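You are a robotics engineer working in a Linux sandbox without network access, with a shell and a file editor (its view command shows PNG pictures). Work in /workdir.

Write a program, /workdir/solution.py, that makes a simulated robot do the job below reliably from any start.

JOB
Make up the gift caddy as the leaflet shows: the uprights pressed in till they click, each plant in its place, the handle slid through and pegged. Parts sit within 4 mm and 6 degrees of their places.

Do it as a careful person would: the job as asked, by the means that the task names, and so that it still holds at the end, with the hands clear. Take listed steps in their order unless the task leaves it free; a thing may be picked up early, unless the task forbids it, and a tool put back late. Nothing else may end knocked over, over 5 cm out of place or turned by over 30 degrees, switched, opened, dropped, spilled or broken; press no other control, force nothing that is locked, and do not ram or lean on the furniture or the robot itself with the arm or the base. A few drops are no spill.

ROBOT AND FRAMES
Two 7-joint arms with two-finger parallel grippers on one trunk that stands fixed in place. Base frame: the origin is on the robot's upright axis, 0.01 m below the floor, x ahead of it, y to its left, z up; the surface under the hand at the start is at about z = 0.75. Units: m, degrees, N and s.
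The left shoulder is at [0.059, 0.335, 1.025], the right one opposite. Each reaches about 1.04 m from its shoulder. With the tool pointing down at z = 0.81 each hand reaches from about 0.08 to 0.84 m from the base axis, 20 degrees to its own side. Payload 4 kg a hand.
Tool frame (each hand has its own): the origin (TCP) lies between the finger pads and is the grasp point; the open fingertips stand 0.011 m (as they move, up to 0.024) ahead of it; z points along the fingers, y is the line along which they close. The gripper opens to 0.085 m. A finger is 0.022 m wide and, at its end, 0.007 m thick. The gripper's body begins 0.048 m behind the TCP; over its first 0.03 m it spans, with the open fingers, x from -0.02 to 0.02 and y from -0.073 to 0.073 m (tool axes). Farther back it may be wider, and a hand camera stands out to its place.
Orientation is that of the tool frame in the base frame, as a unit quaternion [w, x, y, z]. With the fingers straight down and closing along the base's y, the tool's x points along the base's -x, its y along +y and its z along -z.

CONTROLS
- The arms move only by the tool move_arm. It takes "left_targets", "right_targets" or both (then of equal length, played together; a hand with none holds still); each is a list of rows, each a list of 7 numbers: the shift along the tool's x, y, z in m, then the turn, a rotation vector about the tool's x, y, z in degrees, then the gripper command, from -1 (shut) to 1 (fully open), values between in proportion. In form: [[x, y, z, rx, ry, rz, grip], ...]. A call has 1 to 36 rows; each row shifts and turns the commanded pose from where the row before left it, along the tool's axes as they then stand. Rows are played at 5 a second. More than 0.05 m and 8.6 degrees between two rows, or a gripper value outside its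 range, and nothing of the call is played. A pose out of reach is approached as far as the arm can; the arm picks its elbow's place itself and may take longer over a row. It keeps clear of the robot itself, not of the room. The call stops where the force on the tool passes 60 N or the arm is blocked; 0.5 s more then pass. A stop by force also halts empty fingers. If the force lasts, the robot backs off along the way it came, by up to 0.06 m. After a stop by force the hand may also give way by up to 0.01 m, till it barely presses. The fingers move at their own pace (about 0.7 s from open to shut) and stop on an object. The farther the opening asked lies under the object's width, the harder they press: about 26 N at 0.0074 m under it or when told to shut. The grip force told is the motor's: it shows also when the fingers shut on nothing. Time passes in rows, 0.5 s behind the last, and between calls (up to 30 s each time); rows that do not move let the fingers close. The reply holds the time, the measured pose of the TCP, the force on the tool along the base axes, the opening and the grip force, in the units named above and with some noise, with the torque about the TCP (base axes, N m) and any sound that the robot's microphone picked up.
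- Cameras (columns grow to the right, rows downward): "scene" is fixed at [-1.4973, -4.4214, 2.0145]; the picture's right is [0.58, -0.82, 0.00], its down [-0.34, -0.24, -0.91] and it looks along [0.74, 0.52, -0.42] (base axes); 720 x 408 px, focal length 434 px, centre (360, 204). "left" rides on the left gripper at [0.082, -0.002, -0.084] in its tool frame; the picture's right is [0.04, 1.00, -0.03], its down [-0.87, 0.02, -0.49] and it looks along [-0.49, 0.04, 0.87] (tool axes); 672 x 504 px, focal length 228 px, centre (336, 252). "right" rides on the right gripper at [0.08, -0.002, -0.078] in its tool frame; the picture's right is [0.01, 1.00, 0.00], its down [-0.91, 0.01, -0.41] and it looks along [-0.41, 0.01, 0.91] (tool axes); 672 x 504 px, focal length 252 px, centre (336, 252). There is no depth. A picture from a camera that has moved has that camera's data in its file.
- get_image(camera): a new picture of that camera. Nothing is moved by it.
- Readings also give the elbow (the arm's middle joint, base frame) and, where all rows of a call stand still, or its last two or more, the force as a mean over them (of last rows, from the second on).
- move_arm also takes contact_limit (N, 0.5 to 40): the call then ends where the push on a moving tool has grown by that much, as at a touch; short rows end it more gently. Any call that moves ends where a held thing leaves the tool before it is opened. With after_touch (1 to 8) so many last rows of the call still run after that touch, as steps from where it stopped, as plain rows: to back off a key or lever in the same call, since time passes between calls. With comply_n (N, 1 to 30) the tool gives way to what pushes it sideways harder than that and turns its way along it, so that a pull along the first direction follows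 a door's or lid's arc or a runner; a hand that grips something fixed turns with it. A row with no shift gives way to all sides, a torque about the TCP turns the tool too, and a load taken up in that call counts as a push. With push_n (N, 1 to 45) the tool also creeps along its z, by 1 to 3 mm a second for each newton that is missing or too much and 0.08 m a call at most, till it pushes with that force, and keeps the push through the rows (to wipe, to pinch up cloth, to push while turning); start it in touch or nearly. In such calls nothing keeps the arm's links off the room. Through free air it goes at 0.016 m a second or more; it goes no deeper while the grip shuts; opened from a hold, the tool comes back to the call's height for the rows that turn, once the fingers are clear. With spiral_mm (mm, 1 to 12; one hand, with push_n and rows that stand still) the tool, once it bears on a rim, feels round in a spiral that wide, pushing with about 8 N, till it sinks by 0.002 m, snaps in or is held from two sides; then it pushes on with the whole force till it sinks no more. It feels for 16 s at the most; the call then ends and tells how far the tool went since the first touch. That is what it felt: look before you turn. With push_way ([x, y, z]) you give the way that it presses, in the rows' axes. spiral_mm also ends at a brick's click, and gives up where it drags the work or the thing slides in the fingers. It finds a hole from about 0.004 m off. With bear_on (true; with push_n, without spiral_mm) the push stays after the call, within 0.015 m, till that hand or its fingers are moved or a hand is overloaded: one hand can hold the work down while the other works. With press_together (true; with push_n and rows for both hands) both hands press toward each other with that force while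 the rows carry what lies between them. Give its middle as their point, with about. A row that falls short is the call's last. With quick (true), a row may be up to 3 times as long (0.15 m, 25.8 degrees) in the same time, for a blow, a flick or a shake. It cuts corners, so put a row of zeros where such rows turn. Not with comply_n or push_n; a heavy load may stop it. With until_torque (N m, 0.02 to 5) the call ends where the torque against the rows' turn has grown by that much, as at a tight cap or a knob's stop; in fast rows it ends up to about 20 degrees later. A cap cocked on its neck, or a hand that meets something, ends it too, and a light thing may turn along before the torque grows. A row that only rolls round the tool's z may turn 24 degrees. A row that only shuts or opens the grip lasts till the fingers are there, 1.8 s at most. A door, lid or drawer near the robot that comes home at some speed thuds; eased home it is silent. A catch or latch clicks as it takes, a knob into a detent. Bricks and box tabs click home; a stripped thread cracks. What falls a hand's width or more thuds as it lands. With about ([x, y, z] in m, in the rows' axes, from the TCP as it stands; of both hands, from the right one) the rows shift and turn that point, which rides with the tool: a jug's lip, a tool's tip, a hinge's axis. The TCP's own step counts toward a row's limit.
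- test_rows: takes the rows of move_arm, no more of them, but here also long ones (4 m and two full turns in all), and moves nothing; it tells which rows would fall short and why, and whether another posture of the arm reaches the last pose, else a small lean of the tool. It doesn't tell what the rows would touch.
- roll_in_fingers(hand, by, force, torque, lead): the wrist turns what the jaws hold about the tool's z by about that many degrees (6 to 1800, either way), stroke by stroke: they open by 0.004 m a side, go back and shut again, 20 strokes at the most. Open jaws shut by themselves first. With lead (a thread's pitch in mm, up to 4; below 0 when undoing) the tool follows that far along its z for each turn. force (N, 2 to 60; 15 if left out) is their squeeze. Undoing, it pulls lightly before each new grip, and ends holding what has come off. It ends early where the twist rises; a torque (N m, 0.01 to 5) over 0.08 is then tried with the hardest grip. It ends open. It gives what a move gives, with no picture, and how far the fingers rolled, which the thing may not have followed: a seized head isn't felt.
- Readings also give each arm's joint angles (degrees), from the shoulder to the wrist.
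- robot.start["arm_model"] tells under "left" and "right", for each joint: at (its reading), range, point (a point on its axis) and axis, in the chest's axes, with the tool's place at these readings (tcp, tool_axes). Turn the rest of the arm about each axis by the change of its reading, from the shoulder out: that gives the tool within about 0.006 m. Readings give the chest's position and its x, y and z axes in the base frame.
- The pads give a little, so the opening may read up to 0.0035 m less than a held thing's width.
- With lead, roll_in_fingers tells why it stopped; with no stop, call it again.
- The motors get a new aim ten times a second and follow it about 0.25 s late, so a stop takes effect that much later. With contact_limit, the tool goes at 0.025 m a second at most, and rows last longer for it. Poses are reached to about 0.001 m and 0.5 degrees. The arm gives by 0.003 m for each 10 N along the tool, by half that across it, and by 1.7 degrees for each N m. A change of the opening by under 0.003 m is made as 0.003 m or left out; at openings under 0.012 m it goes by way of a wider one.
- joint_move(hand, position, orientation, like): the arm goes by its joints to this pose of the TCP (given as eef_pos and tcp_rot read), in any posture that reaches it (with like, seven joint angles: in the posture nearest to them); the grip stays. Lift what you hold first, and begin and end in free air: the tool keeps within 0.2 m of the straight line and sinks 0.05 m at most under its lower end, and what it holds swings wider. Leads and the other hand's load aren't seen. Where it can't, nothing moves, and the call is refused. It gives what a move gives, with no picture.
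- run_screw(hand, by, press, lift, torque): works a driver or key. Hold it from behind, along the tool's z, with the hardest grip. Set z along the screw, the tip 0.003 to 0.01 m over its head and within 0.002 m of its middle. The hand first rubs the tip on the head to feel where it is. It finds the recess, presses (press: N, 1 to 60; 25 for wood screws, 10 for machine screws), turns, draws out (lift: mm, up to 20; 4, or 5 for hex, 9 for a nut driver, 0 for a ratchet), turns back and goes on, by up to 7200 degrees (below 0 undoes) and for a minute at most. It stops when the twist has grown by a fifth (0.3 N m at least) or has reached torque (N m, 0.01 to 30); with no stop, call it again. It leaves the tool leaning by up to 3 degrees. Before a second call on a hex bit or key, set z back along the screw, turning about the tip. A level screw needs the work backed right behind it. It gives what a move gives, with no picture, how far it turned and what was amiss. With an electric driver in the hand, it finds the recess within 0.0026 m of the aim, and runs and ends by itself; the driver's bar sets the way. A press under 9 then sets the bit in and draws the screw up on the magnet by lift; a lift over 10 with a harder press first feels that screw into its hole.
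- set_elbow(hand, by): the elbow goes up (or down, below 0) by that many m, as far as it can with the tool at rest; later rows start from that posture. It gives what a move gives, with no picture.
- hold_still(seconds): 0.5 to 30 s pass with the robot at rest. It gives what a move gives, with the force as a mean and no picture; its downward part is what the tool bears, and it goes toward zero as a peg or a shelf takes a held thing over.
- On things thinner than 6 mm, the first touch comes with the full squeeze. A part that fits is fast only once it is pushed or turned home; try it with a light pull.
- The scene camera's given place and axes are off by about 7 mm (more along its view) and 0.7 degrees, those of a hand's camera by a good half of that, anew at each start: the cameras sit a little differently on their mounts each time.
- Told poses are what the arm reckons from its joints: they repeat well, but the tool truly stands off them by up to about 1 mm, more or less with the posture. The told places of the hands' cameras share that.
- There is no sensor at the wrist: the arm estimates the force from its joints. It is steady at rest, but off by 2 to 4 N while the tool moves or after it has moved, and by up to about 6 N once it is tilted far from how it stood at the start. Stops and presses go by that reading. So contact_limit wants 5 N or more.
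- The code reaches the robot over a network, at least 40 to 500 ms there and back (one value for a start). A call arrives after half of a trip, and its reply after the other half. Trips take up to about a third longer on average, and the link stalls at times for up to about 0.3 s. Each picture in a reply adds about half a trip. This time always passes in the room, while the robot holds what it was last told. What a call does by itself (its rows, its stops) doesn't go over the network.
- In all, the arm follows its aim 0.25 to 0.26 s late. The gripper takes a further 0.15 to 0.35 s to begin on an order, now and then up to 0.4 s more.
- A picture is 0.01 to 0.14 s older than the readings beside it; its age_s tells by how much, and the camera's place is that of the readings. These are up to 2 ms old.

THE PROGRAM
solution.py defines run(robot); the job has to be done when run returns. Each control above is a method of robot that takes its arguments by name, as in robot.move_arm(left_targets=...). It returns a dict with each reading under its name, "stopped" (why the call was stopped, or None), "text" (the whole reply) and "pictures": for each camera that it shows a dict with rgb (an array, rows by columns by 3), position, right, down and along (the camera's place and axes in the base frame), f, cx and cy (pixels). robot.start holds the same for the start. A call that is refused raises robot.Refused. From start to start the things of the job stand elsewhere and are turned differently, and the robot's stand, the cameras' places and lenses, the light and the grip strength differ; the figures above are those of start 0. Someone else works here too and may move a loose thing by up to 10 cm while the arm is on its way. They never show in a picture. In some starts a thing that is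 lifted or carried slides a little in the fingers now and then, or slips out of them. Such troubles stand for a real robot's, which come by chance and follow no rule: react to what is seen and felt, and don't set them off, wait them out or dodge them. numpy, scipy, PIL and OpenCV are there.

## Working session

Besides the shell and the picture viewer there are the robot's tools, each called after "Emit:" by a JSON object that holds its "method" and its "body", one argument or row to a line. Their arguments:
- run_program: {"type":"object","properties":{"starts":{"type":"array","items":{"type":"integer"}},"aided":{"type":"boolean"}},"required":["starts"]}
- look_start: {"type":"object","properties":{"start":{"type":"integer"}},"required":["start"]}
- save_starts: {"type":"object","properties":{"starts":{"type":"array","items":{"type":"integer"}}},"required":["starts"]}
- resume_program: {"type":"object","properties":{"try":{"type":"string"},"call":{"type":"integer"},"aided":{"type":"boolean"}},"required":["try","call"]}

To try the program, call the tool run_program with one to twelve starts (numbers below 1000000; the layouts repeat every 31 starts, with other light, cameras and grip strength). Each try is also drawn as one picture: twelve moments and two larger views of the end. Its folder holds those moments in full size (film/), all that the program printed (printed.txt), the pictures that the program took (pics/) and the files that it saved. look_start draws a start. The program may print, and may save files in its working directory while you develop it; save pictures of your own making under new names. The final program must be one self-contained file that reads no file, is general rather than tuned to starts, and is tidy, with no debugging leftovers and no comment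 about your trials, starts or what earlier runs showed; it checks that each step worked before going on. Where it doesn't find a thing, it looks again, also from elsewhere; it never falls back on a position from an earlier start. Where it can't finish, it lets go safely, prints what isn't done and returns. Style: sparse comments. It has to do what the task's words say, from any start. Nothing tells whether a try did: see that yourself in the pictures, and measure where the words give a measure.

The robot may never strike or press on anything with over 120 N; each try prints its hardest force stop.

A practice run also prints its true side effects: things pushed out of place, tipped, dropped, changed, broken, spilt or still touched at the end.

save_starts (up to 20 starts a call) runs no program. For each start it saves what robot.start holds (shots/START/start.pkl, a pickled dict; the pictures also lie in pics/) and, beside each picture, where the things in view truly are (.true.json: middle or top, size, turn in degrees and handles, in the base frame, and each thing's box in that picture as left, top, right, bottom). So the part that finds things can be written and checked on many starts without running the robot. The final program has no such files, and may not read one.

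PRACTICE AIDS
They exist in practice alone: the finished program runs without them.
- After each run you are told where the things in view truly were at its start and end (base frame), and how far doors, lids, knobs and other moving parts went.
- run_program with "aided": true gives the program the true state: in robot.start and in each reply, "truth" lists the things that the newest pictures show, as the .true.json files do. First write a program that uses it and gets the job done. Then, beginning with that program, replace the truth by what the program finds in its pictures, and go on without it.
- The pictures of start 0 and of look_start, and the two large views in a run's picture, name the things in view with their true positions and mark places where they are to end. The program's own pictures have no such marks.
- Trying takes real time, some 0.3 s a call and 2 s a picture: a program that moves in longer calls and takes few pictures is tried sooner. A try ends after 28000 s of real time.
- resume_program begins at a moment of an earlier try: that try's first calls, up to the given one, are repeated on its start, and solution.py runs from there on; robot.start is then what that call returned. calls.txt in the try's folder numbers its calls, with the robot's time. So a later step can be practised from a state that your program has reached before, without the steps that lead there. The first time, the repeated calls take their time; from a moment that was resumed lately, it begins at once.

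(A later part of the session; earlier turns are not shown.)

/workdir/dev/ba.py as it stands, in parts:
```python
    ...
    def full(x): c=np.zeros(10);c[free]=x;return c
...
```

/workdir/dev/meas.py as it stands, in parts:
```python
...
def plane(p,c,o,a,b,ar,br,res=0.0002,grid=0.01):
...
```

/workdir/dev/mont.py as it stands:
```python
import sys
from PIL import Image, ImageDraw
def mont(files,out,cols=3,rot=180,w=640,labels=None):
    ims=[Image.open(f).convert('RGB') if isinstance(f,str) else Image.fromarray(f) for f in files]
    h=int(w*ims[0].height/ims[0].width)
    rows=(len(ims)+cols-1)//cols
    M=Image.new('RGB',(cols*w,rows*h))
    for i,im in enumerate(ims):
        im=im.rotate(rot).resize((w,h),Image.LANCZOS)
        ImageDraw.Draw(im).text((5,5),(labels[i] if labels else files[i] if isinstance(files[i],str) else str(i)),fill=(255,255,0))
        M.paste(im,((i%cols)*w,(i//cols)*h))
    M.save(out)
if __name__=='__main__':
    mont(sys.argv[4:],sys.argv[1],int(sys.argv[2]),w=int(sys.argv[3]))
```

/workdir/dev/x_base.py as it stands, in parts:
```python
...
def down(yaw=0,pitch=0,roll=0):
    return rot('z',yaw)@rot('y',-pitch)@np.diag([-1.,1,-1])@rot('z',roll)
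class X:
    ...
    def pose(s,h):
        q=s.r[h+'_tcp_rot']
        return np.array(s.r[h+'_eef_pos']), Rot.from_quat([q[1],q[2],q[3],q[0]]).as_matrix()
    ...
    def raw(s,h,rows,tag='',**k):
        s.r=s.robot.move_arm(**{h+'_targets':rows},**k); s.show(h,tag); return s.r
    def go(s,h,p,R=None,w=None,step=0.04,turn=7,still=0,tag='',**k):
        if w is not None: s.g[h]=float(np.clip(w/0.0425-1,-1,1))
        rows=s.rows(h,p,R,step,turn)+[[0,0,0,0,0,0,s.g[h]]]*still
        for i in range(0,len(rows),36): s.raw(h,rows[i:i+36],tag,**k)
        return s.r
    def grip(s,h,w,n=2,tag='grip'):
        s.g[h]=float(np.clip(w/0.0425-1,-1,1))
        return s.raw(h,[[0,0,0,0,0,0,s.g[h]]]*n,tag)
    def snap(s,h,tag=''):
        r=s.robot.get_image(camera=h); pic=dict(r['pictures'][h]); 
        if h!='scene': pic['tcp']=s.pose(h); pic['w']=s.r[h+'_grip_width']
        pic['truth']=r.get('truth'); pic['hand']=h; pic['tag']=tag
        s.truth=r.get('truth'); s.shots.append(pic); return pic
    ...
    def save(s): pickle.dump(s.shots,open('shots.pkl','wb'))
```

View /workdir/pics/m1.png

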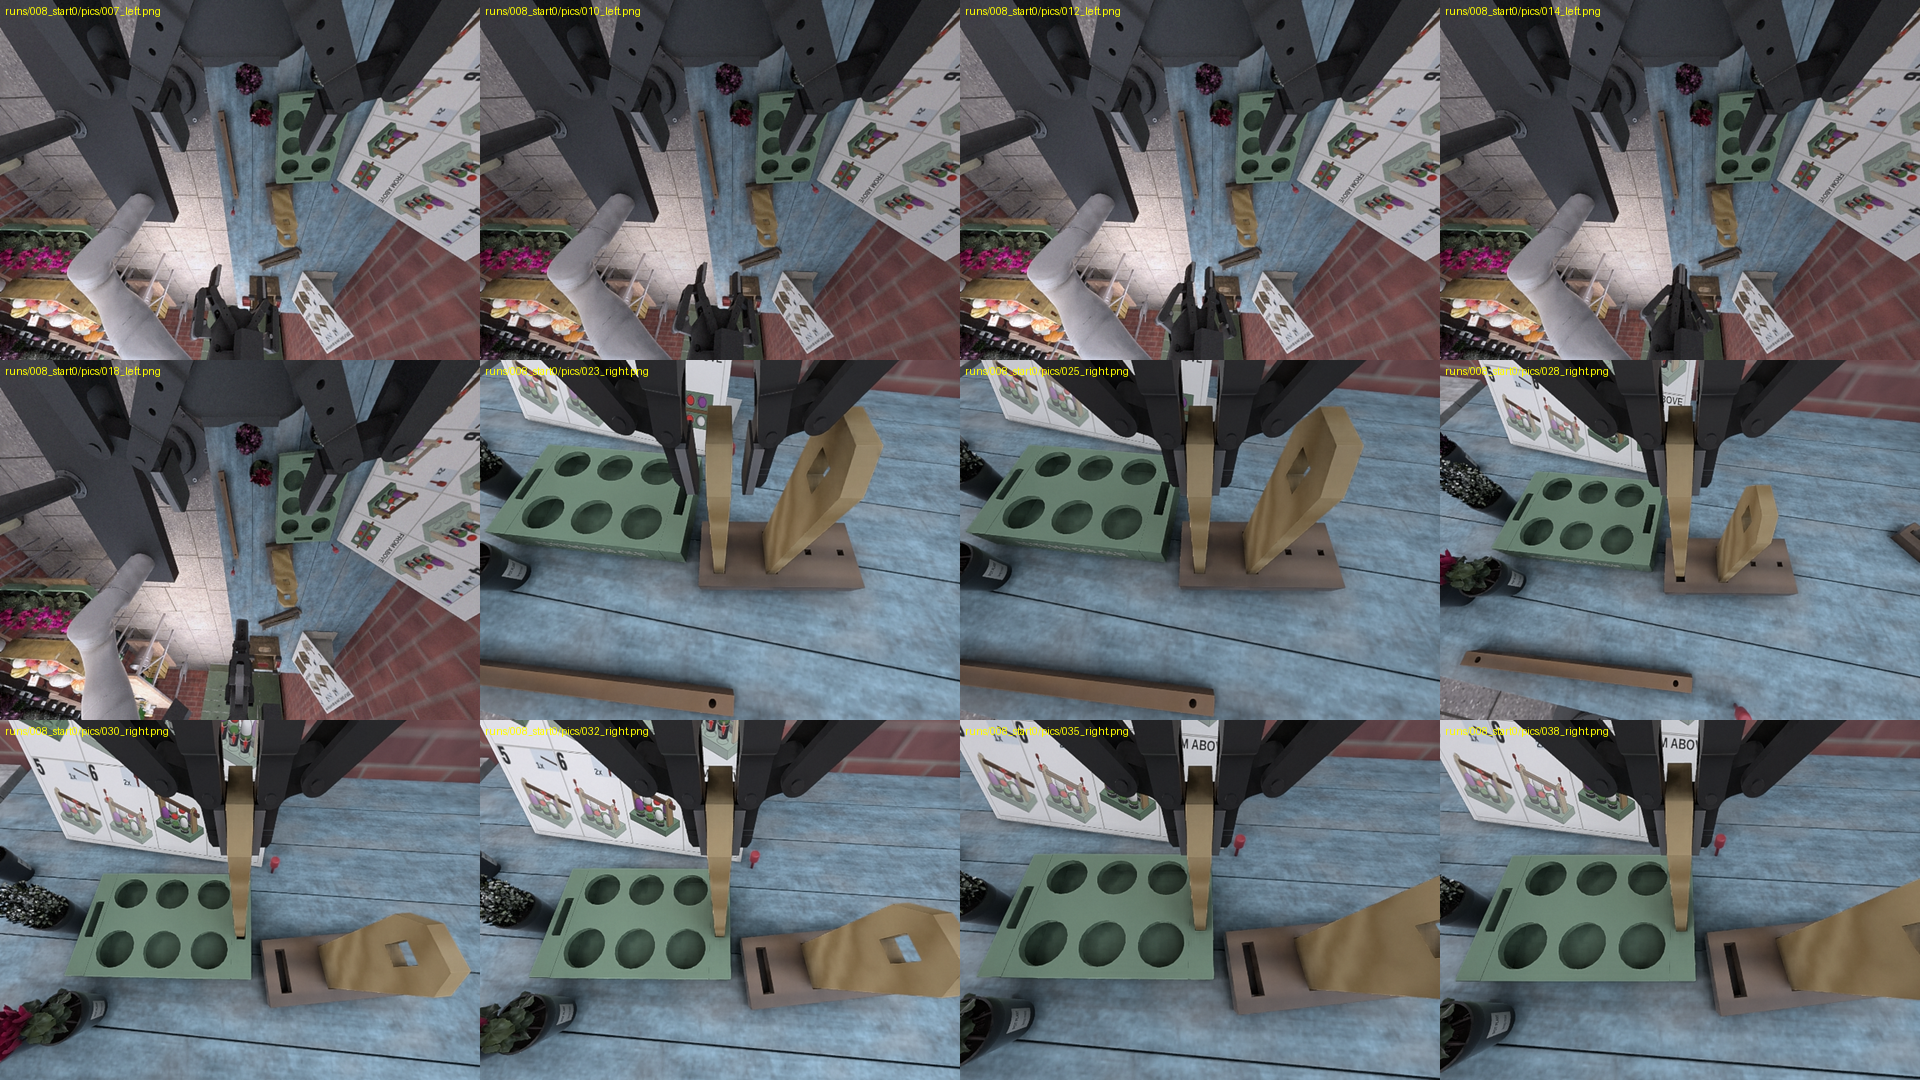

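```bash
cd /workdir; cat > dev/e5.py <<'E'
def ax(d): return np.array([np.cos(np.radians(d)),np.sin(np.radians(d)),0])
def run(robot):
    x=X(robot); h='right'; x.g[h]=-1
    S=np.array([0.673,-0.03,0])-0.1175*ax(96)+0.0005*ax(186)
    show=x.show; x.show=lambda *a:None
    for a,b,yw in [(0,0,0),(1,0,0),(-1,0,0),(2,0,0),(-2,0,0),(0,1,0),(0,-1,0),(0,2,0),(0,-2,0),(0,0,1.5),(0,0,-1.5),(0,0,3),(3,0,0),(-3,0,0),(0,3,0),(0,-3,0)]:
        T=S+ax(96)*a/1000+ax(6)*b/1000
        x.go(h,T+[0,0,0.974],down(6+yw),step=0.005,still=1); p0,R0=x.pose(h)
        x.go(h,T+[0,0,0.955],down(6+yw),step=0.003,contact_limit=5); p,R=x.pose(h)
        print(a,b,yw,'start %.1f %.1f'%((p0-S)@ax(96)*1000,(p0-S)@ax(6)*1000),'end %.1f %.1f z %.4f'%((p-S)@ax(96)*1000,(p-S)@ax(6)*1000,p[2]),bool(x.r['stopped']),x.r[h+'_contact_force'])
        x.go(h,p*[1,1,0]+[0,0,0.974],R,step=0.01)
    x.show=show
    x.go(h,S+[0,0,0.974],down(6),step=0.005,still=1);x.snap(h)
    x.go(h,S+[0,0,0.92],down(6),step=0.003,contact_limit=6,tag='DOWN')
    for i in range(9):
        x.raw(h,[[0,0,0.002,0,0,0,-1],[0,0,0,0,0,0,-1],[0,0,0,0,0,0,-1]],'P')
        if x.r[h+'_contact_force'][2]>40: break
    x.raw(h,[[0,0,-0.02,0,0,0,-1],[0,0,0,0,0,0,-1]],'UP'); x.snap(h)
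    print([(t['name'],t['centre'],t['yaw'],t['tilt']) for t in x.truth if 'upright' in t['name'] or 'caddy' in t['name']])
    x.show=lambda *a:None
    x.go(h,S+[0,0,0.932],down(6),step=0.005); x.grip(h,0.03)
    x.go(h,S+[0,0,1.05],down(6))
    x.go(h,[0.5,-0.25,1.08],down(0))
    x.go('left',[0.5,0.25,1.2],down(90,-45))
    x.go('left',[0.5,0.10,1.22],down(90,-90),0.085)
    for yaw in (-90,0):
        x.go(h,[0.5,-0.2,1.08],down(yaw),0.085,still=1)
        for w in ((0.085,0.064,0.03,0.0) if yaw else (0.03,)):
            x.grip(h,w); x.snap('left')['other']=x.pose(h)
    x.save()
E
cat dev/x_base.py dev/e5.py > solution.py
```

```text
(no output)
```

Emit:
{"method": "resume_program", "body": {
  "try": "008_start0",
  "call": 26,
  "aided": true
}}

```text
start 0: the program ran to its end; ended at 153 s after 80 calls; force stops 0; side effects: none; picture: runs/009_start0/film.png
truly, at the start (base frame, m): plant caddy middle [0.673, -0.03, 0.771], turned 96.0 degrees; mini heather middle [0.742, 0.311, 0.822], turned 46.0 degrees; mini cyclamen middle [0.424, 0.185, 0.811], turned -143.0 degrees; mini heather middle [0.659, 0.146, 0.819], turned 153.0 degrees; mini heather middle [0.671, 0.461, 0.819], turned -86.0 degrees; mini cyclamen middle [0.532, 0.06, 0.811], turned 18.0 degrees; mini heather middle [0.499, 0.13, 0.822], turned 113.0 degrees; handle peg middle [0.45, -0.329, 0.772], turned -77.0 degrees; handle peg middle [0.806, -0.195, 0.772], turned 1.0 degrees; handle bar middle [0.445, -0.108, 0.76], turned -83.0 degrees; handle upright middle [0.621, -0.217, 0.851], turned 102.0 degrees; handle upright middle [0.635, -0.283, 0.851], turned 102.0 degrees; parts holder middle [0.637, -0.293, 0.763], turned -78.0 degrees
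truly, at the end (base frame, m): plant caddy middle [0.674, -0.032, 0.771], turned 96.0 degrees; mini heather middle [0.742, 0.311, 0.822], turned 46.0 degrees; mini cyclamen middle [0.424, 0.185, 0.811], turned -143.0 degrees; mini heather middle [0.659, 0.146, 0.819], turned 153.0 degrees; mini heather middle [0.671, 0.461, 0.819], turned -86.0 degrees; mini cyclamen middle [0.532, 0.06, 0.811], turned 18.0 degrees; mini heather middle [0.499, 0.13, 0.822], turned 113.0 degrees; handle peg middle [0.45, -0.329, 0.772], turned -77.0 degrees; handle peg middle [0.806, -0.195, 0.772], turned 1.0 degrees; handle bar middle [0.445, -0.108, 0.76], turned -83.0 degrees; handle upright middle [0.686, -0.148, 0.854], turned 96.0 degrees; handle upright middle [0.635, -0.283, 0.851], turned 102.0 degrees; parts holder middle [0.637, -0.293, 0.763], turned -78.0 degrees
end -0.2 0.6 z 0.9653 True [-0.4, -0.1, 0.5]
0 -1 0 start -0.8 -1.2 end -0.8 -0.9 z 0.9651 True [1.1, 1.3, -1.2]
0 2 0 start -0.4 2.0 end 0.4 1.6 z 0.9651 True [1.2, -1.0, -3.5]
0 -2 0 start -0.3 -2.0 end -0.1 -1.7 z 0.9547 False [2.1, 0.4, -0.3]
0 0 1.5 start 0.2 -0.3 end 0.1 -0.2 z 0.9651 True [2.1, -0.5, 0.5]
0 0 -1.5 start -0.1 0.8 end 0.1 0.1 z 0.9649 True [0.7, 0.5, 1.2]
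0 0 3 start -1.3 -0.2 end 0.3 0.2 z 0.9657 True [-0.1, 0.9, 1.4]
3 0 0 start 3.8 -0.3 end 2.1 -0.1 z 0.9542 False [1.6, -0.3, 0.7]
-3 0 0 start -2.4 0.7 end -3.3 -0.3 z 0.9675 True [2.1, 0.2, 0.0]
0 3 0 start -0.5 3.1 end 0.3 3.0 z 0.9673 True [0.5, 1.0, 0.2]
0 -3 0 start -0.0 -2.5 end 0.1 -2.6 z 0.9643 True [-0.3, -1.4, -1.6]
 106.6 right [0.685, -0.1477, 0.9742] [0.0, -0.051, 0.999, -0.001] F [-0.7, 0.3, -1.1] T [-0.01, -0.21, 0.03] w 0.0124 25.7  
DOWN 111.2 right [0.6845, -0.1472, 0.9332] [-0.002, -0.056, 0.998, 0.003] F [1.5, -2.2, -0.7] T [0.26, 0.12, 0.01] w 0.0124 25.8 stopped in row 17 (right hand): the force on the tool changed by as much as was asked; the 
P 112.5 right [0.6846, -0.1471, 0.9331] [-0.002, -0.056, 0.998, 0.003] F [1.4, -2.4, 2.1] T [0.28, 0.17, 0.01] w 0.0124 25.9  
P 113.9 right [0.6846, -0.1471, 0.9331] [-0.002, -0.055, 0.998, 0.002] F [1.4, -2.4, 4.5] T [0.22, 0.24, -0.01] w 0.0124 26.0  
P 115.2 right [0.6847, -0.147, 0.933] [-0.001, -0.055, 0.998, 0.002] F [1.3, -2.5, 7.2] T [0.22, 0.27, 0.0] w 0.0124 26.0  
P 116.6 right [0.6847, -0.1468, 0.9329] [-0.001, -0.055, 0.998, 0.002] F [0.6, -2.8, 9.8] T [0.2, 0.3, -0.01] w 0.0124 25.7  
P 118.0 right [0.6841, -0.1467, 0.9319] [0.001, -0.055, 0.998, 0.002] F [0.7, -1.5, 11.6] T [0.07, 0.43, 0.03] w 0.0124 26.0  {'heard': 'snap'}
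P 119.3 right [0.6841, -0.1467, 0.9319] [0.002, -0.055, 0.998, 0.002] F [0.2, -1.4, 14.4] T [0.02, 0.47, 0.03] w 0.0124 25.6  
P 120.7 right [0.6841, -0.1467, 0.9319] [0.002, -0.055, 0.998, 0.003] F [-0.1, -1.7, 17.1] T [0.04, 0.53, 0.04] w 0.0124 25.9  
P 122.0 right [0.6841, -0.1467, 0.9318] [0.002, -0.055, 0.998, 0.003] F [-0.7, -2.1, 19.7] T [0.06, 0.51, 0.04] w 0.0124 25.3  
P 123.4 right [0.6841, -0.1467, 0.9315] [0.004, -0.055, 0.998, 0.003] F [-1.3, -2.2, 21.8] T [0.04, 0.48, 0.06] w 0.0124 26.2  
UP 124.6 right [0.6848, -0.147, 0.9337] [0.0, -0.056, 0.998, -0.001] F [2.5, 1.1, -4.9] T [-0.28, 0.16, 0.02] w 0.0124 25.6  
[('plant caddy', [0.673, -0.032, 0.772], 96.0, 0), ('handle upright', [0.685, -0.148, 0.856], 96.0, 0), ('handle upright', [0.635, -0.283, 0.851], 102.0, 0)]
```

```bash
cd /workdir; D=$(ls -d runs/* | tail -1); echo $D; head -18 $D/printed.txt | cut -c1-200
```

```text
runs/009_start0
0 0 0 start 0.3 -0.9 end 0.6 0.1 z 0.9554 False [-1.1, 1.0, 0.8]
1 0 0 start 1.1 -0.4 end 0.9 1.0 z 0.9549 False [2.4, 0.2, -0.3]
-1 0 0 start -1.0 0.6 end -1.0 -0.4 z 0.9549 False [1.1, 0.8, 1.4]
2 0 0 start 2.0 0.2 end 1.7 -0.1 z 0.9553 False [-0.1, -0.8, -0.3]
-2 0 0 start -2.0 0.5 end -2.7 -0.2 z 0.9679 True [0.7, 0.0, 0.1]
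0 1 0 start 0.0 0.9 end -0.2 0.6 z 0.9653 True [-0.4, -0.1, 0.5]
0 -1 0 start -0.8 -1.2 end -0.8 -0.9 z 0.9651 True [1.1, 1.3, -1.2]
0 2 0 start -0.4 2.0 end 0.4 1.6 z 0.9651 True [1.2, -1.0, -3.5]
0 -2 0 start -0.3 -2.0 end -0.1 -1.7 z 0.9547 False [2.1, 0.4, -0.3]
0 0 1.5 start 0.2 -0.3 end 0.1 -0.2 z 0.9651 True [2.1, -0.5, 0.5]
0 0 -1.5 start -0.1 0.8 end 0.1 0.1 z 0.9649 True [0.7, 0.5, 1.2]
0 0 3 start -1.3 -0.2 end 0.3 0.2 z 0.9657 True [-0.1, 0.9, 1.4]
3 0 0 start 3.8 -0.3 end 2.1 -0.1 z 0.9542 False [1.6, -0.3, 0.7]
-3 0 0 start -2.4 0.7 end -3.3 -0.3 z 0.9675 True [2.1, 0.2, 0.0]
0 3 0 start -0.5 3.1 end 0.3 3.0 z 0.9673 True [0.5, 1.0, 0.2]
0 -3 0 start -0.0 -2.5 end 0.1 -2.6 z 0.9643 True [-0.3, -1.4, -1.6]
 106.6 right [0.685, -0.1477, 0.9742] [0.0, -0.051, 0.999, -0.001] F [-0.7, 0.3, -1.1] T [-0.01, -0.21, 0.03] w 0.0124 25.7  
DOWN 111.2 right [0.6845, -0.1472, 0.9332] [-0.002, -0.056, 0.998, 0.003] F [1.5, -2.2, -0.7] T [0.26, 0.12, 0.01] w 0.0124 25.8 stopped in row 17 (right hand): the force on the tool changed by as muc
```

```bash
cd /workdir; cat > dev/m2.py <<'E'
import sys; sys.path.insert(0,'dev')
from meas import *
S=[p for p in pickle.load(open('runs/009_start0/shots.pkl','rb')) if 'other' in p]
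cl=np.r_[-0.0029,0.0012,-0.0006,0.0097,0.0033,-0.0074]
ims=[]
for i,p in enumerate(S):
    o,R=p['other']
    if i<4: ims.append(plane(p,cl,o,R[:,1],-R[:,2],(-.085,.085),(-.035,.33),0.0005))
    else: ims.append(plane(p,cl,o,R[:,0],-R[:,2],(-.07,.13),(-.035,.33),0.0005))
save('pics/a.png',ims)
E
python3 dev/m2.py
```

```text
(no output)
```

View /workdir/pics/a.png

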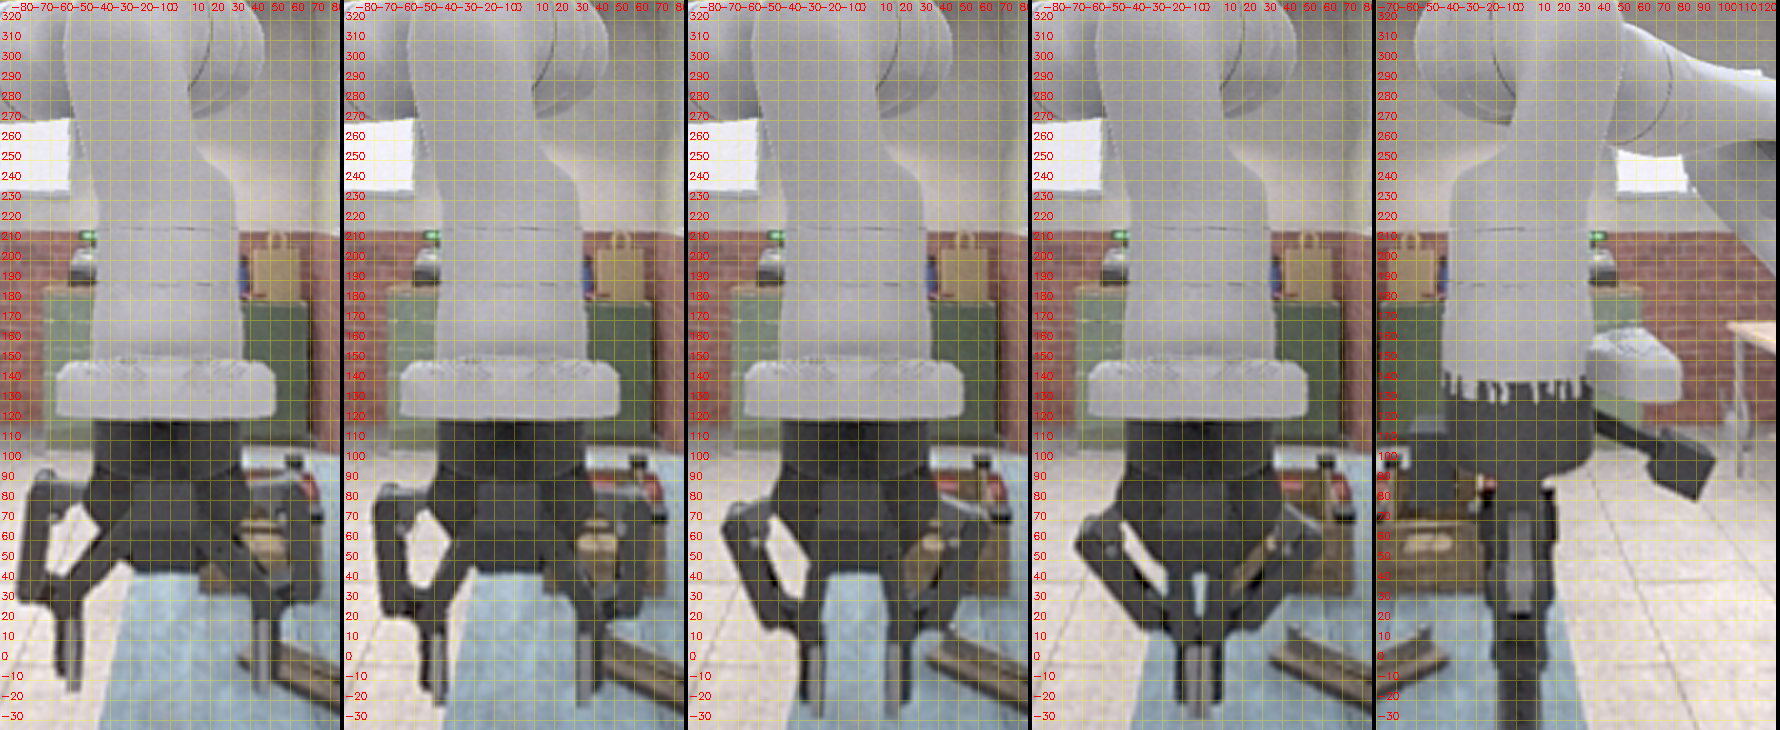

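```bash
cd /workdir
cat > dev/p1_geom.py <<'E'
"""Makes up the gift caddy: uprights, plants, handle bar and pegs."""
import itertools
from functools import lru_cache

import cv2
import numpy as np
from scipy import ndimage
from scipy.optimize import least_squares
from scipy.spatial.transform import Rotation

HANDS = ("left", "right")
SIDE = {"left": 1, "right": -1}
OTHER = {"left": "right", "right": "left"}
X, Y, Z = np.eye(3)
OPEN = 0.085


# ---------------------------------------------------------------- geometry

def unit(v):
    v = np.asarray(v, float)
    return v / (np.linalg.norm(v, axis=-1, keepdims=True) + 1e-12)


def dist(a, b=0.0):
    return float(np.linalg.norm(np.subtract(a, b)))


def turn(axis, degrees):
    return Rotation.from_rotvec(np.multiply(axis, degrees), degrees=True).as_matrix()


def rotvec(R):
    return Rotation.from_matrix(R).as_rotvec(degrees=True)


def frame(p=(0, 0, 0), R=np.eye(3)):
    T = np.eye(4)
    T[:3, :3], T[:3, 3] = R, p
    return T


def inv(T):
    return frame(-T[:3, :3].T @ T[:3, 3], T[:3, :3].T)


def carry(T, points):
    return np.asarray(points) @ T[:3, :3].T + T[:3, 3]


def shifted(T, by):
    return frame(T[:3, 3] + by, T[:3, :3])


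def heading(v):
    return float(np.degrees(np.arctan2(v[1], v[0])))


def level(degrees):
    return turn(Z, degrees)[:, 0]


def angle(a, b):
    return np.degrees(np.arccos(np.clip(np.sum(unit(a) * unit(b), -1), -1, 1)))


def swing(a, b):
    """The least rotation that takes direction a to b."""
    axis = np.cross(a, b)
    return turn(unit(axis) if dist(axis) > 1e-9 else unit(np.cross(a, (0.3, 0.5, 0.8))), angle(a, b))


def tool_down(yaw, pitch=0.0):
    return turn(Z, yaw) @ turn(Y, -pitch) @ np.diag([-1.0, 1.0, -1.0])


class Solid:
    """A union of rounded boxes."""

    def __init__(self, centre, axes, half, radius):
        self.centre, self.axes = np.reshape(centre, (-1, 3)), np.reshape(axes, (-1, 3, 3))
        self.half, self.radius = np.reshape(half, (-1, 3)), np.reshape(radius, -1)

    def __add__(self, other):
        return Solid(*(np.concatenate([a, b]) for a, b in zip(vars(self).values(), vars(other).values())))

    def at(self, T, scale=1.0):
        return Solid(carry(T, self.centre * scale), T[:3, :3] @ self.axes, self.half * scale, self.radius * scale)

    def each(self):
        return zip(self.centre, self.axes, self.half, self.radius)

    def distance(self, points, beyond=0.1):
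        flat = np.reshape(points, (-1, 3))
        best = np.full(len(flat), beyond)
        for c, R, h, r in self.each():
            span = np.abs(R) @ h + r + beyond
            near = np.flatnonzero(np.abs(flat[:, 2] - c[2]) < span[2])
            near = near[(np.abs(flat[near, 0] - c[0]) < span[0]) & (np.abs(flat[near, 1] - c[1]) < span[1])]
            q = np.abs((flat[near] - c) @ R) - h
            d = np.sqrt((np.maximum(q, 0) ** 2).sum(1)) + np.minimum(q.max(1, initial=-1), 0) - r
            best[near] = np.minimum(best[near], d)
        return best.reshape(np.shape(points)[:-1])

    def hides(self, eye, points, pad=0.0):
        rays = np.reshape(points, (-1, 3)) - eye
        hidden = np.zeros(len(rays), bool)
        for c, R, h, r in self.each():
            if r > 0 and not h.any():
                t = np.clip(rays @ (c - eye) / (rays ** 2).sum(1), 0, 1)
                hidden |= np.linalg.norm(eye + t[:, None] * rays - c, axis=1) < r + pad
                continue
            o, d, h = (eye - c) @ R, rays @ R + 1e-12, h + r + pad
            a, b = (-h - o) / d, (h - o) / d
            enter, leave = np.minimum(a, b).max(1), np.maximum(a, b).min(1)
            hidden |= (enter < leave) & (enter > 0) & (enter < 1)
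        return hidden.reshape(np.shape(points)[:-1])

    def balls(self, step=0.012):
        """Points along the boxes' edges, each with its box's radius."""
        points, radii = [], []
        for c, R, h, r in self.each():
            ticks = [np.linspace(-e, e, int(np.ceil(2 * e / max(step, 0.6 * r))) + 1) for e in h]
            grid = np.array(list(itertools.product(*ticks)))
            grid = grid[(np.abs(grid) >= h - 1e-9).sum(1) >= 2]
            points.append(grid @ R.T + c)
            radii.append(np.full(len(grid), r))
        return np.concatenate(points), np.concatenate(radii)


NOTHING = Solid([], [], [], [])


def box(low, high, radius=0.0):
    low, high = np.array(low, float), np.array(high, float)
    return Solid((low + high) / 2, np.eye(3), np.abs(high - low) / 2, radius)


def rod(a, b, radius):
    return Solid(np.add(a, b) / 2, swing(Z, np.subtract(b, a)), (0, 0, dist(a, b) / 2), radius)


def ball(centre, radius):
    return box(centre, centre, radius)


def union(solids):
    return sum(solids, NOTHING)


# ---------------------------------------------------------------- the robot's shape and reach

def fingertip(width):
    return float(np.interp(width, [0, 0.03, 0.05, 0.064, 0.075, 0.085], [0.024, 0.0235, 0.021, 0.018, 0.015, 0.011]))


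@lru_cache(None)
def fingers(mm):
    w, tip = mm / 2000, fingertip(mm / 1000)
    joint = np.array([np.interp(mm, [0, 30, 64, 85], v) for v in
                      ([0.054, 0.058, 0.062, 0.064], [-0.062, -0.070, -0.082, -0.090])])
    parts = [box((-0.02, -0.031, -0.095), (0.02, 0.031, -0.048))]
    for s in (1, -1):
        def link(a, b, half_x, half_y):
            a, b = np.array([0, s * a[0], a[1]]), np.array([0, s * b[0], b[1]])
            z = unit(b - a)
            return Solid((a + b) / 2, np.c_[X, np.cross(z, X), z], (half_x, half_y, dist(a, b) / 2 + 0.006), 0.0)
        parts += [box((-0.011, s * w, tip - 0.006), (0.011, s * (w + 0.0075), tip)),
                  box((-0.011, s * w, tip - 0.04), (0.011, s * (w + 0.012), tip - 0.006)),
                  link((w + 0.024, tip - 0.049), joint, 0.0135, 0.007),
                  link((w + 0.009, tip - 0.044), (0.0127, -0.083), 0.0195, 0.006)]
    return union(parts)


HAND_BODY = rod((0, 0, -0.122), (0, 0, -0.27), 0.039)
HAND_CAMERAS = (box((0.07, -0.014, -0.11), (0.092, 0.014, -0.086), 0.01) + rod((0.04, 0, -0.12), (0.07, 0, -0.11), 0.01)
                + box((0.04, -0.036, -0.158), (0.068, 0.036, -0.138), 0.011))


@lru_cache(None)
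def hand_balls(mm):
    return (fingers(mm) + HAND_BODY + HAND_CAMERAS).balls()


def hand_solid(width):
    return fingers(round(width * 1000)) + HAND_BODY


UPPER_ARM, FOREARM, WRIST_TO_TCP = 0.421, 0.314, 0.3095


class Posture:
    """The elbow-up postures for a row of tool poses, and how far they are inside the joints' ranges."""

    def __init__(self, hand, shoulder, poses):
        poses = np.reshape(poses, (-1, 4, 4))
        y, z = poses[:, :3, 1], poses[:, :3, 2]
        self.wrist = poses[:, :3, 3] - WRIST_TO_TCP * z
        self.span = np.linalg.norm(self.wrist - shoulder, axis=1)
        u = unit(self.wrist - shoulder)
        d = np.clip(self.span, 0.15, UPPER_ARM + FOREARM - 1e-4)
        along = (UPPER_ARM ** 2 - FOREARM ** 2 + d ** 2) / (2 * d)
        up = unit(Z - u * u[:, 2:])
        out = 0.96 * up + 0.28 * SIDE[hand] * np.cross(up, u)
        self.elbow = shoulder + u * along[:, None] + out * np.sqrt(np.maximum(UPPER_ARM ** 2 - along ** 2, 0))[:, None]
        forearm = unit(self.wrist - self.elbow)
        self.bend = angle(forearm, z)
        hinge = unit(np.cross(z, forearm))
        self.twist = np.degrees(np.arctan2((np.cross(hinge, y) * z).sum(1), (hinge * y).sum(1)))
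        folded = np.where((np.cross(out, forearm) * hinge).sum(1) > 0.6, 1.0, 0.0)
        self.slack = np.min([(0.729 - self.span) / 0.03, (self.span - 0.265) / 0.04, (113 - self.bend) / 10,
                             (163 - np.abs(self.twist)) / 20, (self.bend - 12) / 15, 3 - 4 * folded], axis=0)

    def balls(self, shoulder):
        t = np.linspace(0, 1, 7)[None, :, None]
        lower = self.wrist[:, None] + t * (self.elbow - self.wrist)[:, None]
        upper = self.elbow[:, None] + t[:, 1:5] * (shoulder - self.elbow)[:, None]
        return np.concatenate([lower, upper], axis=1), np.full(11, 0.056)


def blend(A, B, laps=0, step=0.04, degrees=7.0):
    """Poses from A (left out) to B; laps adds whole turns about the tool's z."""
    tilt = swing(A[:3, 2], B[:3, 2])
    rest = (tilt @ A[:3, :3]).T @ B[:3, :3]
    spin, lean = heading(rest[:, 0]) + 360 * laps, rotvec(tilt)
    n = int(max(dist(A[:3, 3], B[:3, 3]) / step, np.hypot(spin, dist(lean)) / degrees)) + 1
    t = np.arange(1, n + 1)[:, None] / n
    poses = np.tile(np.eye(4), (n, 1, 1))
    poses[:, :3, :3] = (Rotation.from_rotvec(t * lean, degrees=True).as_matrix() @ A[:3, :3]
                        @ Rotation.from_rotvec(t * spin * Z, degrees=True).as_matrix())
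    poses[:, :3, 3] = A[:3, 3] + t * (B[:3, 3] - A[:3, 3])
    return poses
E
cat > dev/p3_arm.py <<'E'


# ---------------------------------------------------------------- the arms

class Trouble(Exception):
    """A step didn't go as planned."""


class Arm:
    def __init__(self, rig, name):
        self.rig, self.name = rig, name
        start = rig.reply
        axes = np.array(start["chest axes"], float).T
        self.shoulder = np.array(start["chest position"]) + axes @ np.array([0.059, 0.333 * SIDE[name], 0.0])
        self.aim = self.pose
        self.opening = float(np.clip(self.width, 0, OPEN))
        self.correction = np.eye(4)
        self.mounts = []
        self.held = None

    def reading(self, key):
        return self.rig.reply[f"{self.name}_{key}"]

    @property
    def pose(self):
        w, x, y, z = self.reading("tcp_rot")
        return frame(self.reading("eef_pos"), Rotation.from_quat([x, y, z, w]).as_matrix())

    @property
    def width(self):
        return float(self.reading("grip_width"))

    @property
    def force(self):
        return np.array(self.reading("contact_force"), float)

    @property
    def told_mount(self):
        mounts = np.array(self.mounts)
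        return frame(mounts[:, :3, 3].mean(0), Rotation.from_matrix(mounts[:, :3, :3]).mean().as_matrix())

    @property
    def mount(self):
        return self.told_mount @ self.correction

    def posture(self, poses):
        return Posture(self.name, self.shoulder, poses)

    def solid(self):
        T, elbow = self.pose, np.array(self.reading("elbow"))
        wrist = carry(T, (0, 0, -WRIST_TO_TCP))
        return ((hand_solid(self.width) + HAND_CAMERAS).at(T) + rod(wrist, elbow, 0.056)
                + rod(elbow, self.shoulder, 0.056) + rod(self.shoulder, self.shoulder - 0.3 * Z, 0.056))

    def rows(self, poses):
        rows, last = [], self.aim
        for T in poses:
            step = inv(last) @ T
            rows.append([float(v) for v in (*step[:3, 3], *rotvec(step[:3, :3]), 2 * self.opening / OPEN - 1)])
            last = T
        return rows

    def play(self, poses, loaded=False, **options):
        """Runs through the poses; returns why it stopped early, or None."""
        for i in range(0, len(poses), 36):
            part = poses[i:i + 36]
            reply = self.rig.call("move_arm", **{f"{self.name}_targets": self.rows(part)}, **options)
            short = next((f"{k}: {v}" for k, v in reply.items() if "out of reach" in k), None)
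            why = reply["stopped"] or short
            off = inv(part[-1]) @ self.pose
            if why or (not loaded and (dist(off[:3, 3]) > 0.003 or dist(rotvec(off[:3, :3])) > 1.5)):
                self.aim = self.pose
            else:
                self.aim = part[-1] @ frame(off[:3, 3] * 0.2 * (not loaded), turn(rotvec(off[:3, :3]), 0.2 * (not loaded)))
            if why:
                return why
        return None

    def line(self, goal, step=0.04, degrees=7.0, **options):
        return self.play(blend(self.aim, goal, 0, step, degrees), **options)

    def rest(self, rows=1, **options):
        return self.play([self.aim] * rows, **options)

    def grip(self, opening, **options):
        self.opening = float(np.clip(opening, 0, OPEN))
        self.rest(2, **options)
        return self.width

    def sweep(self, A, B, step=0.04, degrees=7.0):
        """Poses from A to B, turning the way round that the wrist can."""
        ways = [blend(A, B, laps, step, degrees) for laps in (0, 1, -1)]
        twists = [np.unwrap(self.posture(np.concatenate([[A], way])).twist, period=360) for way in ways]
        return ways[int(np.argmin([abs(t[-1]) // 180 for t in twists]))]

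    def reaches(self, poses):
        """Asks the robot whether it can follow the poses."""
        keep = np.unique(np.linspace(-1, len(poses) - 1, min(len(poses), 30) + 1).round().astype(int))[1:]
        try:
            reply = self.rig.robot.test_rows(**{f"{self.name}_targets": self.rows([poses[i] for i in keep])})
        except self.rig.robot.Refused:
            return True
        return not any("fall short" in key for key in reply)

    def snap(self):
        picture = self.rig.call("get_image", camera=self.name)["pictures"][self.name]
        return self.view_of(picture)

    def view_of(self, picture):
        U, _, V = np.linalg.svd(np.c_[picture["right"], picture["down"], picture["along"]])
        told = frame(picture["position"], U @ V)
        self.mounts.append(inv(self.pose) @ told)
        tool = told @ inv(self.told_mount)
        blind = hand_solid(self.width).at(tool) + self.rig.arms[OTHER[self.name]].solid()
        return View(self.name, picture, told, self.correction, tool, blind)


class Rig:
    def __init__(self, robot):
        self.robot, self.reply = robot, dict(robot.start)
        self.heard = []
        self.arms = {hand: Arm(self, hand) for hand in HANDS}

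    def call(self, control, **arguments):
        reply = getattr(self.robot, control)(**arguments)
        self.reply.update(reply)
        self.heard += [str(reply["heard"])] if reply.get("heard") else []
        return reply
E
cat > dev/e6.py <<'E'
import pickle,time
class View:
    def __init__(s,hand,picture,told,corr,tool,blind):
        s.d=dict(hand=hand,picture=picture,told=told,tool=tool,blind=vars(blind))
SURVEY=[(0.47,0.58,1.08,35,18),(0.44,0.30,1.08,15,32),(0.50,0.04,1.08,0,14),(0.60,0.10,1.09,-75+360,12),(0.64,0.32,1.10,180,4),(0.60,0.55,1.09,95,12)]
SURVEY={'right':[(0.47,-0.60,1.08,-40,18),(0.44,-0.36,1.08,-20,34),(0.50,-0.10,1.08,-5,14),(0.60,-0.06,1.09,-80,12),(0.65,-0.30,1.10,180,-8),(0.60,-0.58,1.09,85,12)],
        'left':[(0.52,0.02,1.08,0,14),(0.44,0.22,1.08,15,34),(0.48,0.44,1.08,32,18),(0.60,-0.04,1.10,75,0),(0.65,0.20,1.10,180,-8),(0.62,0.42,1.09,275,12)]}
def run(robot):
    rig=Rig(robot); out=[]; truth={}
    def tr():
        for t in rig.reply.get('truth',[]): truth[(t['name'],tuple(t['centre']))]=t
    for h in HANDS: rig.arms[h].view_of(robot.start['pictures'][h])
    def park(a):
        T=frame((0.30,0.62*SIDE[a.name],1.10),tool_down(110*SIDE[a.name]))
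        print('park',a.play(a.sweep(a.aim,T)))
    for h in HANDS:
        a=rig.arms[h]; a.line(shifted(a.aim,Z*(1.1-a.aim[2,3])))
    park(rig.arms['left'])
    for h in ('right','left'):
        a=rig.arms[h]
        for x,y,z,yaw,pitch in SURVEY[h]:
            T=frame((x,y,z),tool_down(yaw,pitch)); way=a.sweep(a.aim,T)
            why=a.play(np.concatenate([way,[T]])); P=a.posture(T)
            print(h,why,'slack %.1f bend %.0f twist %.0f'%(P.slack[0],P.bend[0],P.twist[0]),a.reading('joint angles')[4:],np.round(P.elbow[0]-a.reading('elbow'),2))
            out.append(a.snap().d); tr()
        park(a)
    pickle.dump(dict(views=out,truth=list(truth.values())),open('survey.pkl','wb'))
    print(rig.reply['time_s'],'.'*1500)
E
cat dev/p1_geom.py dev/p3_arm.py dev/e6.py > solution.py
```

```text
(no output)
```

Emit:
{"method": "run_program", "body": {
  "starts": [0],
  "aided": true
}}

```text
start 0: the program ran to its end; ended at 60 s after 29 calls; force stops 0; side effects: none; picture: runs/010_start0/film.png
truly, at the start (base frame, m): plant caddy middle [0.673, -0.03, 0.771], turned 96.0 degrees; mini heather middle [0.742, 0.311, 0.822], turned 46.0 degrees; mini cyclamen middle [0.424, 0.185, 0.811], turned -143.0 degrees; mini heather middle [0.659, 0.146, 0.819], turned 153.0 degrees; mini heather middle [0.671, 0.461, 0.819], turned -86.0 degrees; mini cyclamen middle [0.532, 0.06, 0.811], turned 18.0 degrees; mini heather middle [0.499, 0.13, 0.822], turned 113.0 degrees; handle peg middle [0.45, -0.329, 0.772], turned -77.0 degrees; handle peg middle [0.806, -0.195, 0.772], turned 1.0 degrees; handle bar middle [0.445, -0.108, 0.76], turned -83.0 degrees; handle upright middle [0.621, -0.217, 0.851], turned 102.0 degrees; handle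 upright middle [0.635, -0.283, 0.851], turned 102.0 degrees; parts holder middle [0.637, -0.293, 0.763], turned -78.0 degrees
truly, at the end (base frame, m): plant caddy middle [0.673, -0.03, 0.771], turned 96.0 degrees; mini heather middle [0.742, 0.311, 0.822], turned 46.0 degrees; mini cyclamen middle [0.424, 0.185, 0.811], turned -143.0 degrees; mini heather middle [0.659, 0.146, 0.819], turned 153.0 degrees; mini heather middle [0.671, 0.461, 0.819], turned -86.0 degrees; mini cyclamen middle [0.532, 0.06, 0.811], turned 18.0 degrees; mini heather middle [0.499, 0.13, 0.822], turned 113.0 degrees; handle peg middle [0.45, -0.329, 0.772], turned -77.0 degrees; handle peg middle [0.806, -0.195, 0.772], turned 1.0 degrees; handle bar middle [0.445, -0.108, 0.76], turned -83.0 degrees; handle upright middle [0.621, -0.217, 0.851], turned 102.0 degrees; handle upright middle [0.635, -0.283, 0.851], turned 102.0 degrees
d out of reach, approached as far as the arm can: row 9 (row 9: joint 1, 6 at its end (1 is at the shoulder); short by 0.02 m and 7.0 degrees) slack 0.1 bend 112 twist 73 [-72.0, 117.3, -11.2] [-0.07 -0.22  0.03]
park right hand out of reach, approached as far as the arm can: row 18 (row 18: joint 1 at its end (1 is at the shoulder); short by 0.017 m and 5.0 degrees)
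left None slack 1.7 bend 78 twist 129 [34.2, 81.4, 123.0] [-0.03 -0.03  0.01]
left None slack 3.0 bend 62 twist 98 [28.4, 49.1, 118.1] [ 0.07  0.08 -0.01]
left None slack 1.2 bend 64 twist 140 [9.2, 61.0, 154.1] [-0.    0.06 -0.01]
left left hand out of reach, approached as far as the arm can: row 13 (row 13: joint 6 at its end (1 is at the shoulder); short by 0.034 m and 3.0 degrees) slack -1.1 bend 119 twist 70 [16.9, 116.1, 74.1] [-0.   -0.02 -0.02]
left None slack 1.6 bend 92 twist -20 [3.4, 90.4, -14.0] [ 0.01  0.03 -0.01]
left None slack 1.4 bend 99 twist -89 [-19.7, 100.7, -77.3] [-0.01  0.05 -0.  ]
park None
59.4 ............................................................................................................................................................................................................................................................................................................................................................................................................................................................................................................................................................................................................................................................................................................................................................................................................................................................................................................................................................................................................................................................................................................................................................................................................................................................................................................................................................................................................................................................................................................................................................
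```

```bash
cd /workdir; D=$(ls -d runs/* | tail -1); echo $D; cut -c1-250 $D/printed.txt;  python3 dev/mont.py pics/m1.png 4 480 $(ls $D/pics/*.png | grep -v 000_)
```

```text
runs/010_start0
park None
right None slack 0.4 bend 63 twist -156 [25.8, 64.9, 151.9] [0.01 0.03 0.01]
right None slack 2.1 bend 51 twist -120 [-5.9, 39.3, 169.7] [ 0.02 -0.19  0.  ]
right None slack 1.8 bend 74 twist -128 [-20.4, 73.8, 166.7] [ 0.09 -0.17  0.02]
right None slack -0.3 bend 116 twist -70 [-42.7, 117.7, 85.5] [ 0.03 -0.06  0.02]
right None slack 2.0 bend 89 twist 11 [-53.4, 102.2, 23.9] [-0.03 -0.18  0.06]
right right hand out of reach, approached as far as the arm can: row 9 (row 9: joint 1, 6 at its end (1 is at the shoulder); short by 0.02 m and 7.0 degrees) slack 0.1 bend 112 twist 73 [-72.0, 117.3, -11.2] [-0.07 -0.22  0.03]
park right hand out of reach, approached as far as the arm can: row 18 (row 18: joint 1 at its end (1 is at the shoulder); short by 0.017 m and 5.0 degrees)
left None slack 1.7 bend 78 twist 129 [34.2, 81.4, 123.0] [-0.03 -0.03  0.01]
left None slack 3.0 bend 62 twist 98 [28.4, 49.1, 118.1] [ 0.07  0.08 -0.01]
left None slack 1.2 bend 64 twist 140 [9.2, 61.0, 154.1] [-0.    0.06 -0.01]
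left left hand out of reach, approached as far as the arm can: row 13 (row 13: joint 6 at its end (1 is at the shoulder); short by 0.034 m and 3.0 degrees) slack -1.1 bend 119 twist 70 [16.9, 116.1, 74.1] [-0.   -0.02 -0.02]
left None slack 1.6 bend 92 twist -20 [3.4, 90.4, -14.0] [ 0.01  0.03 -0.01]
left None slack 1.4 bend 99 twist -89 [-19.7, 100.7, -77.3] [-0.01  0.05 -0.  ]
park None
59.4 .....................................................................................................................................................................................................................................................
```

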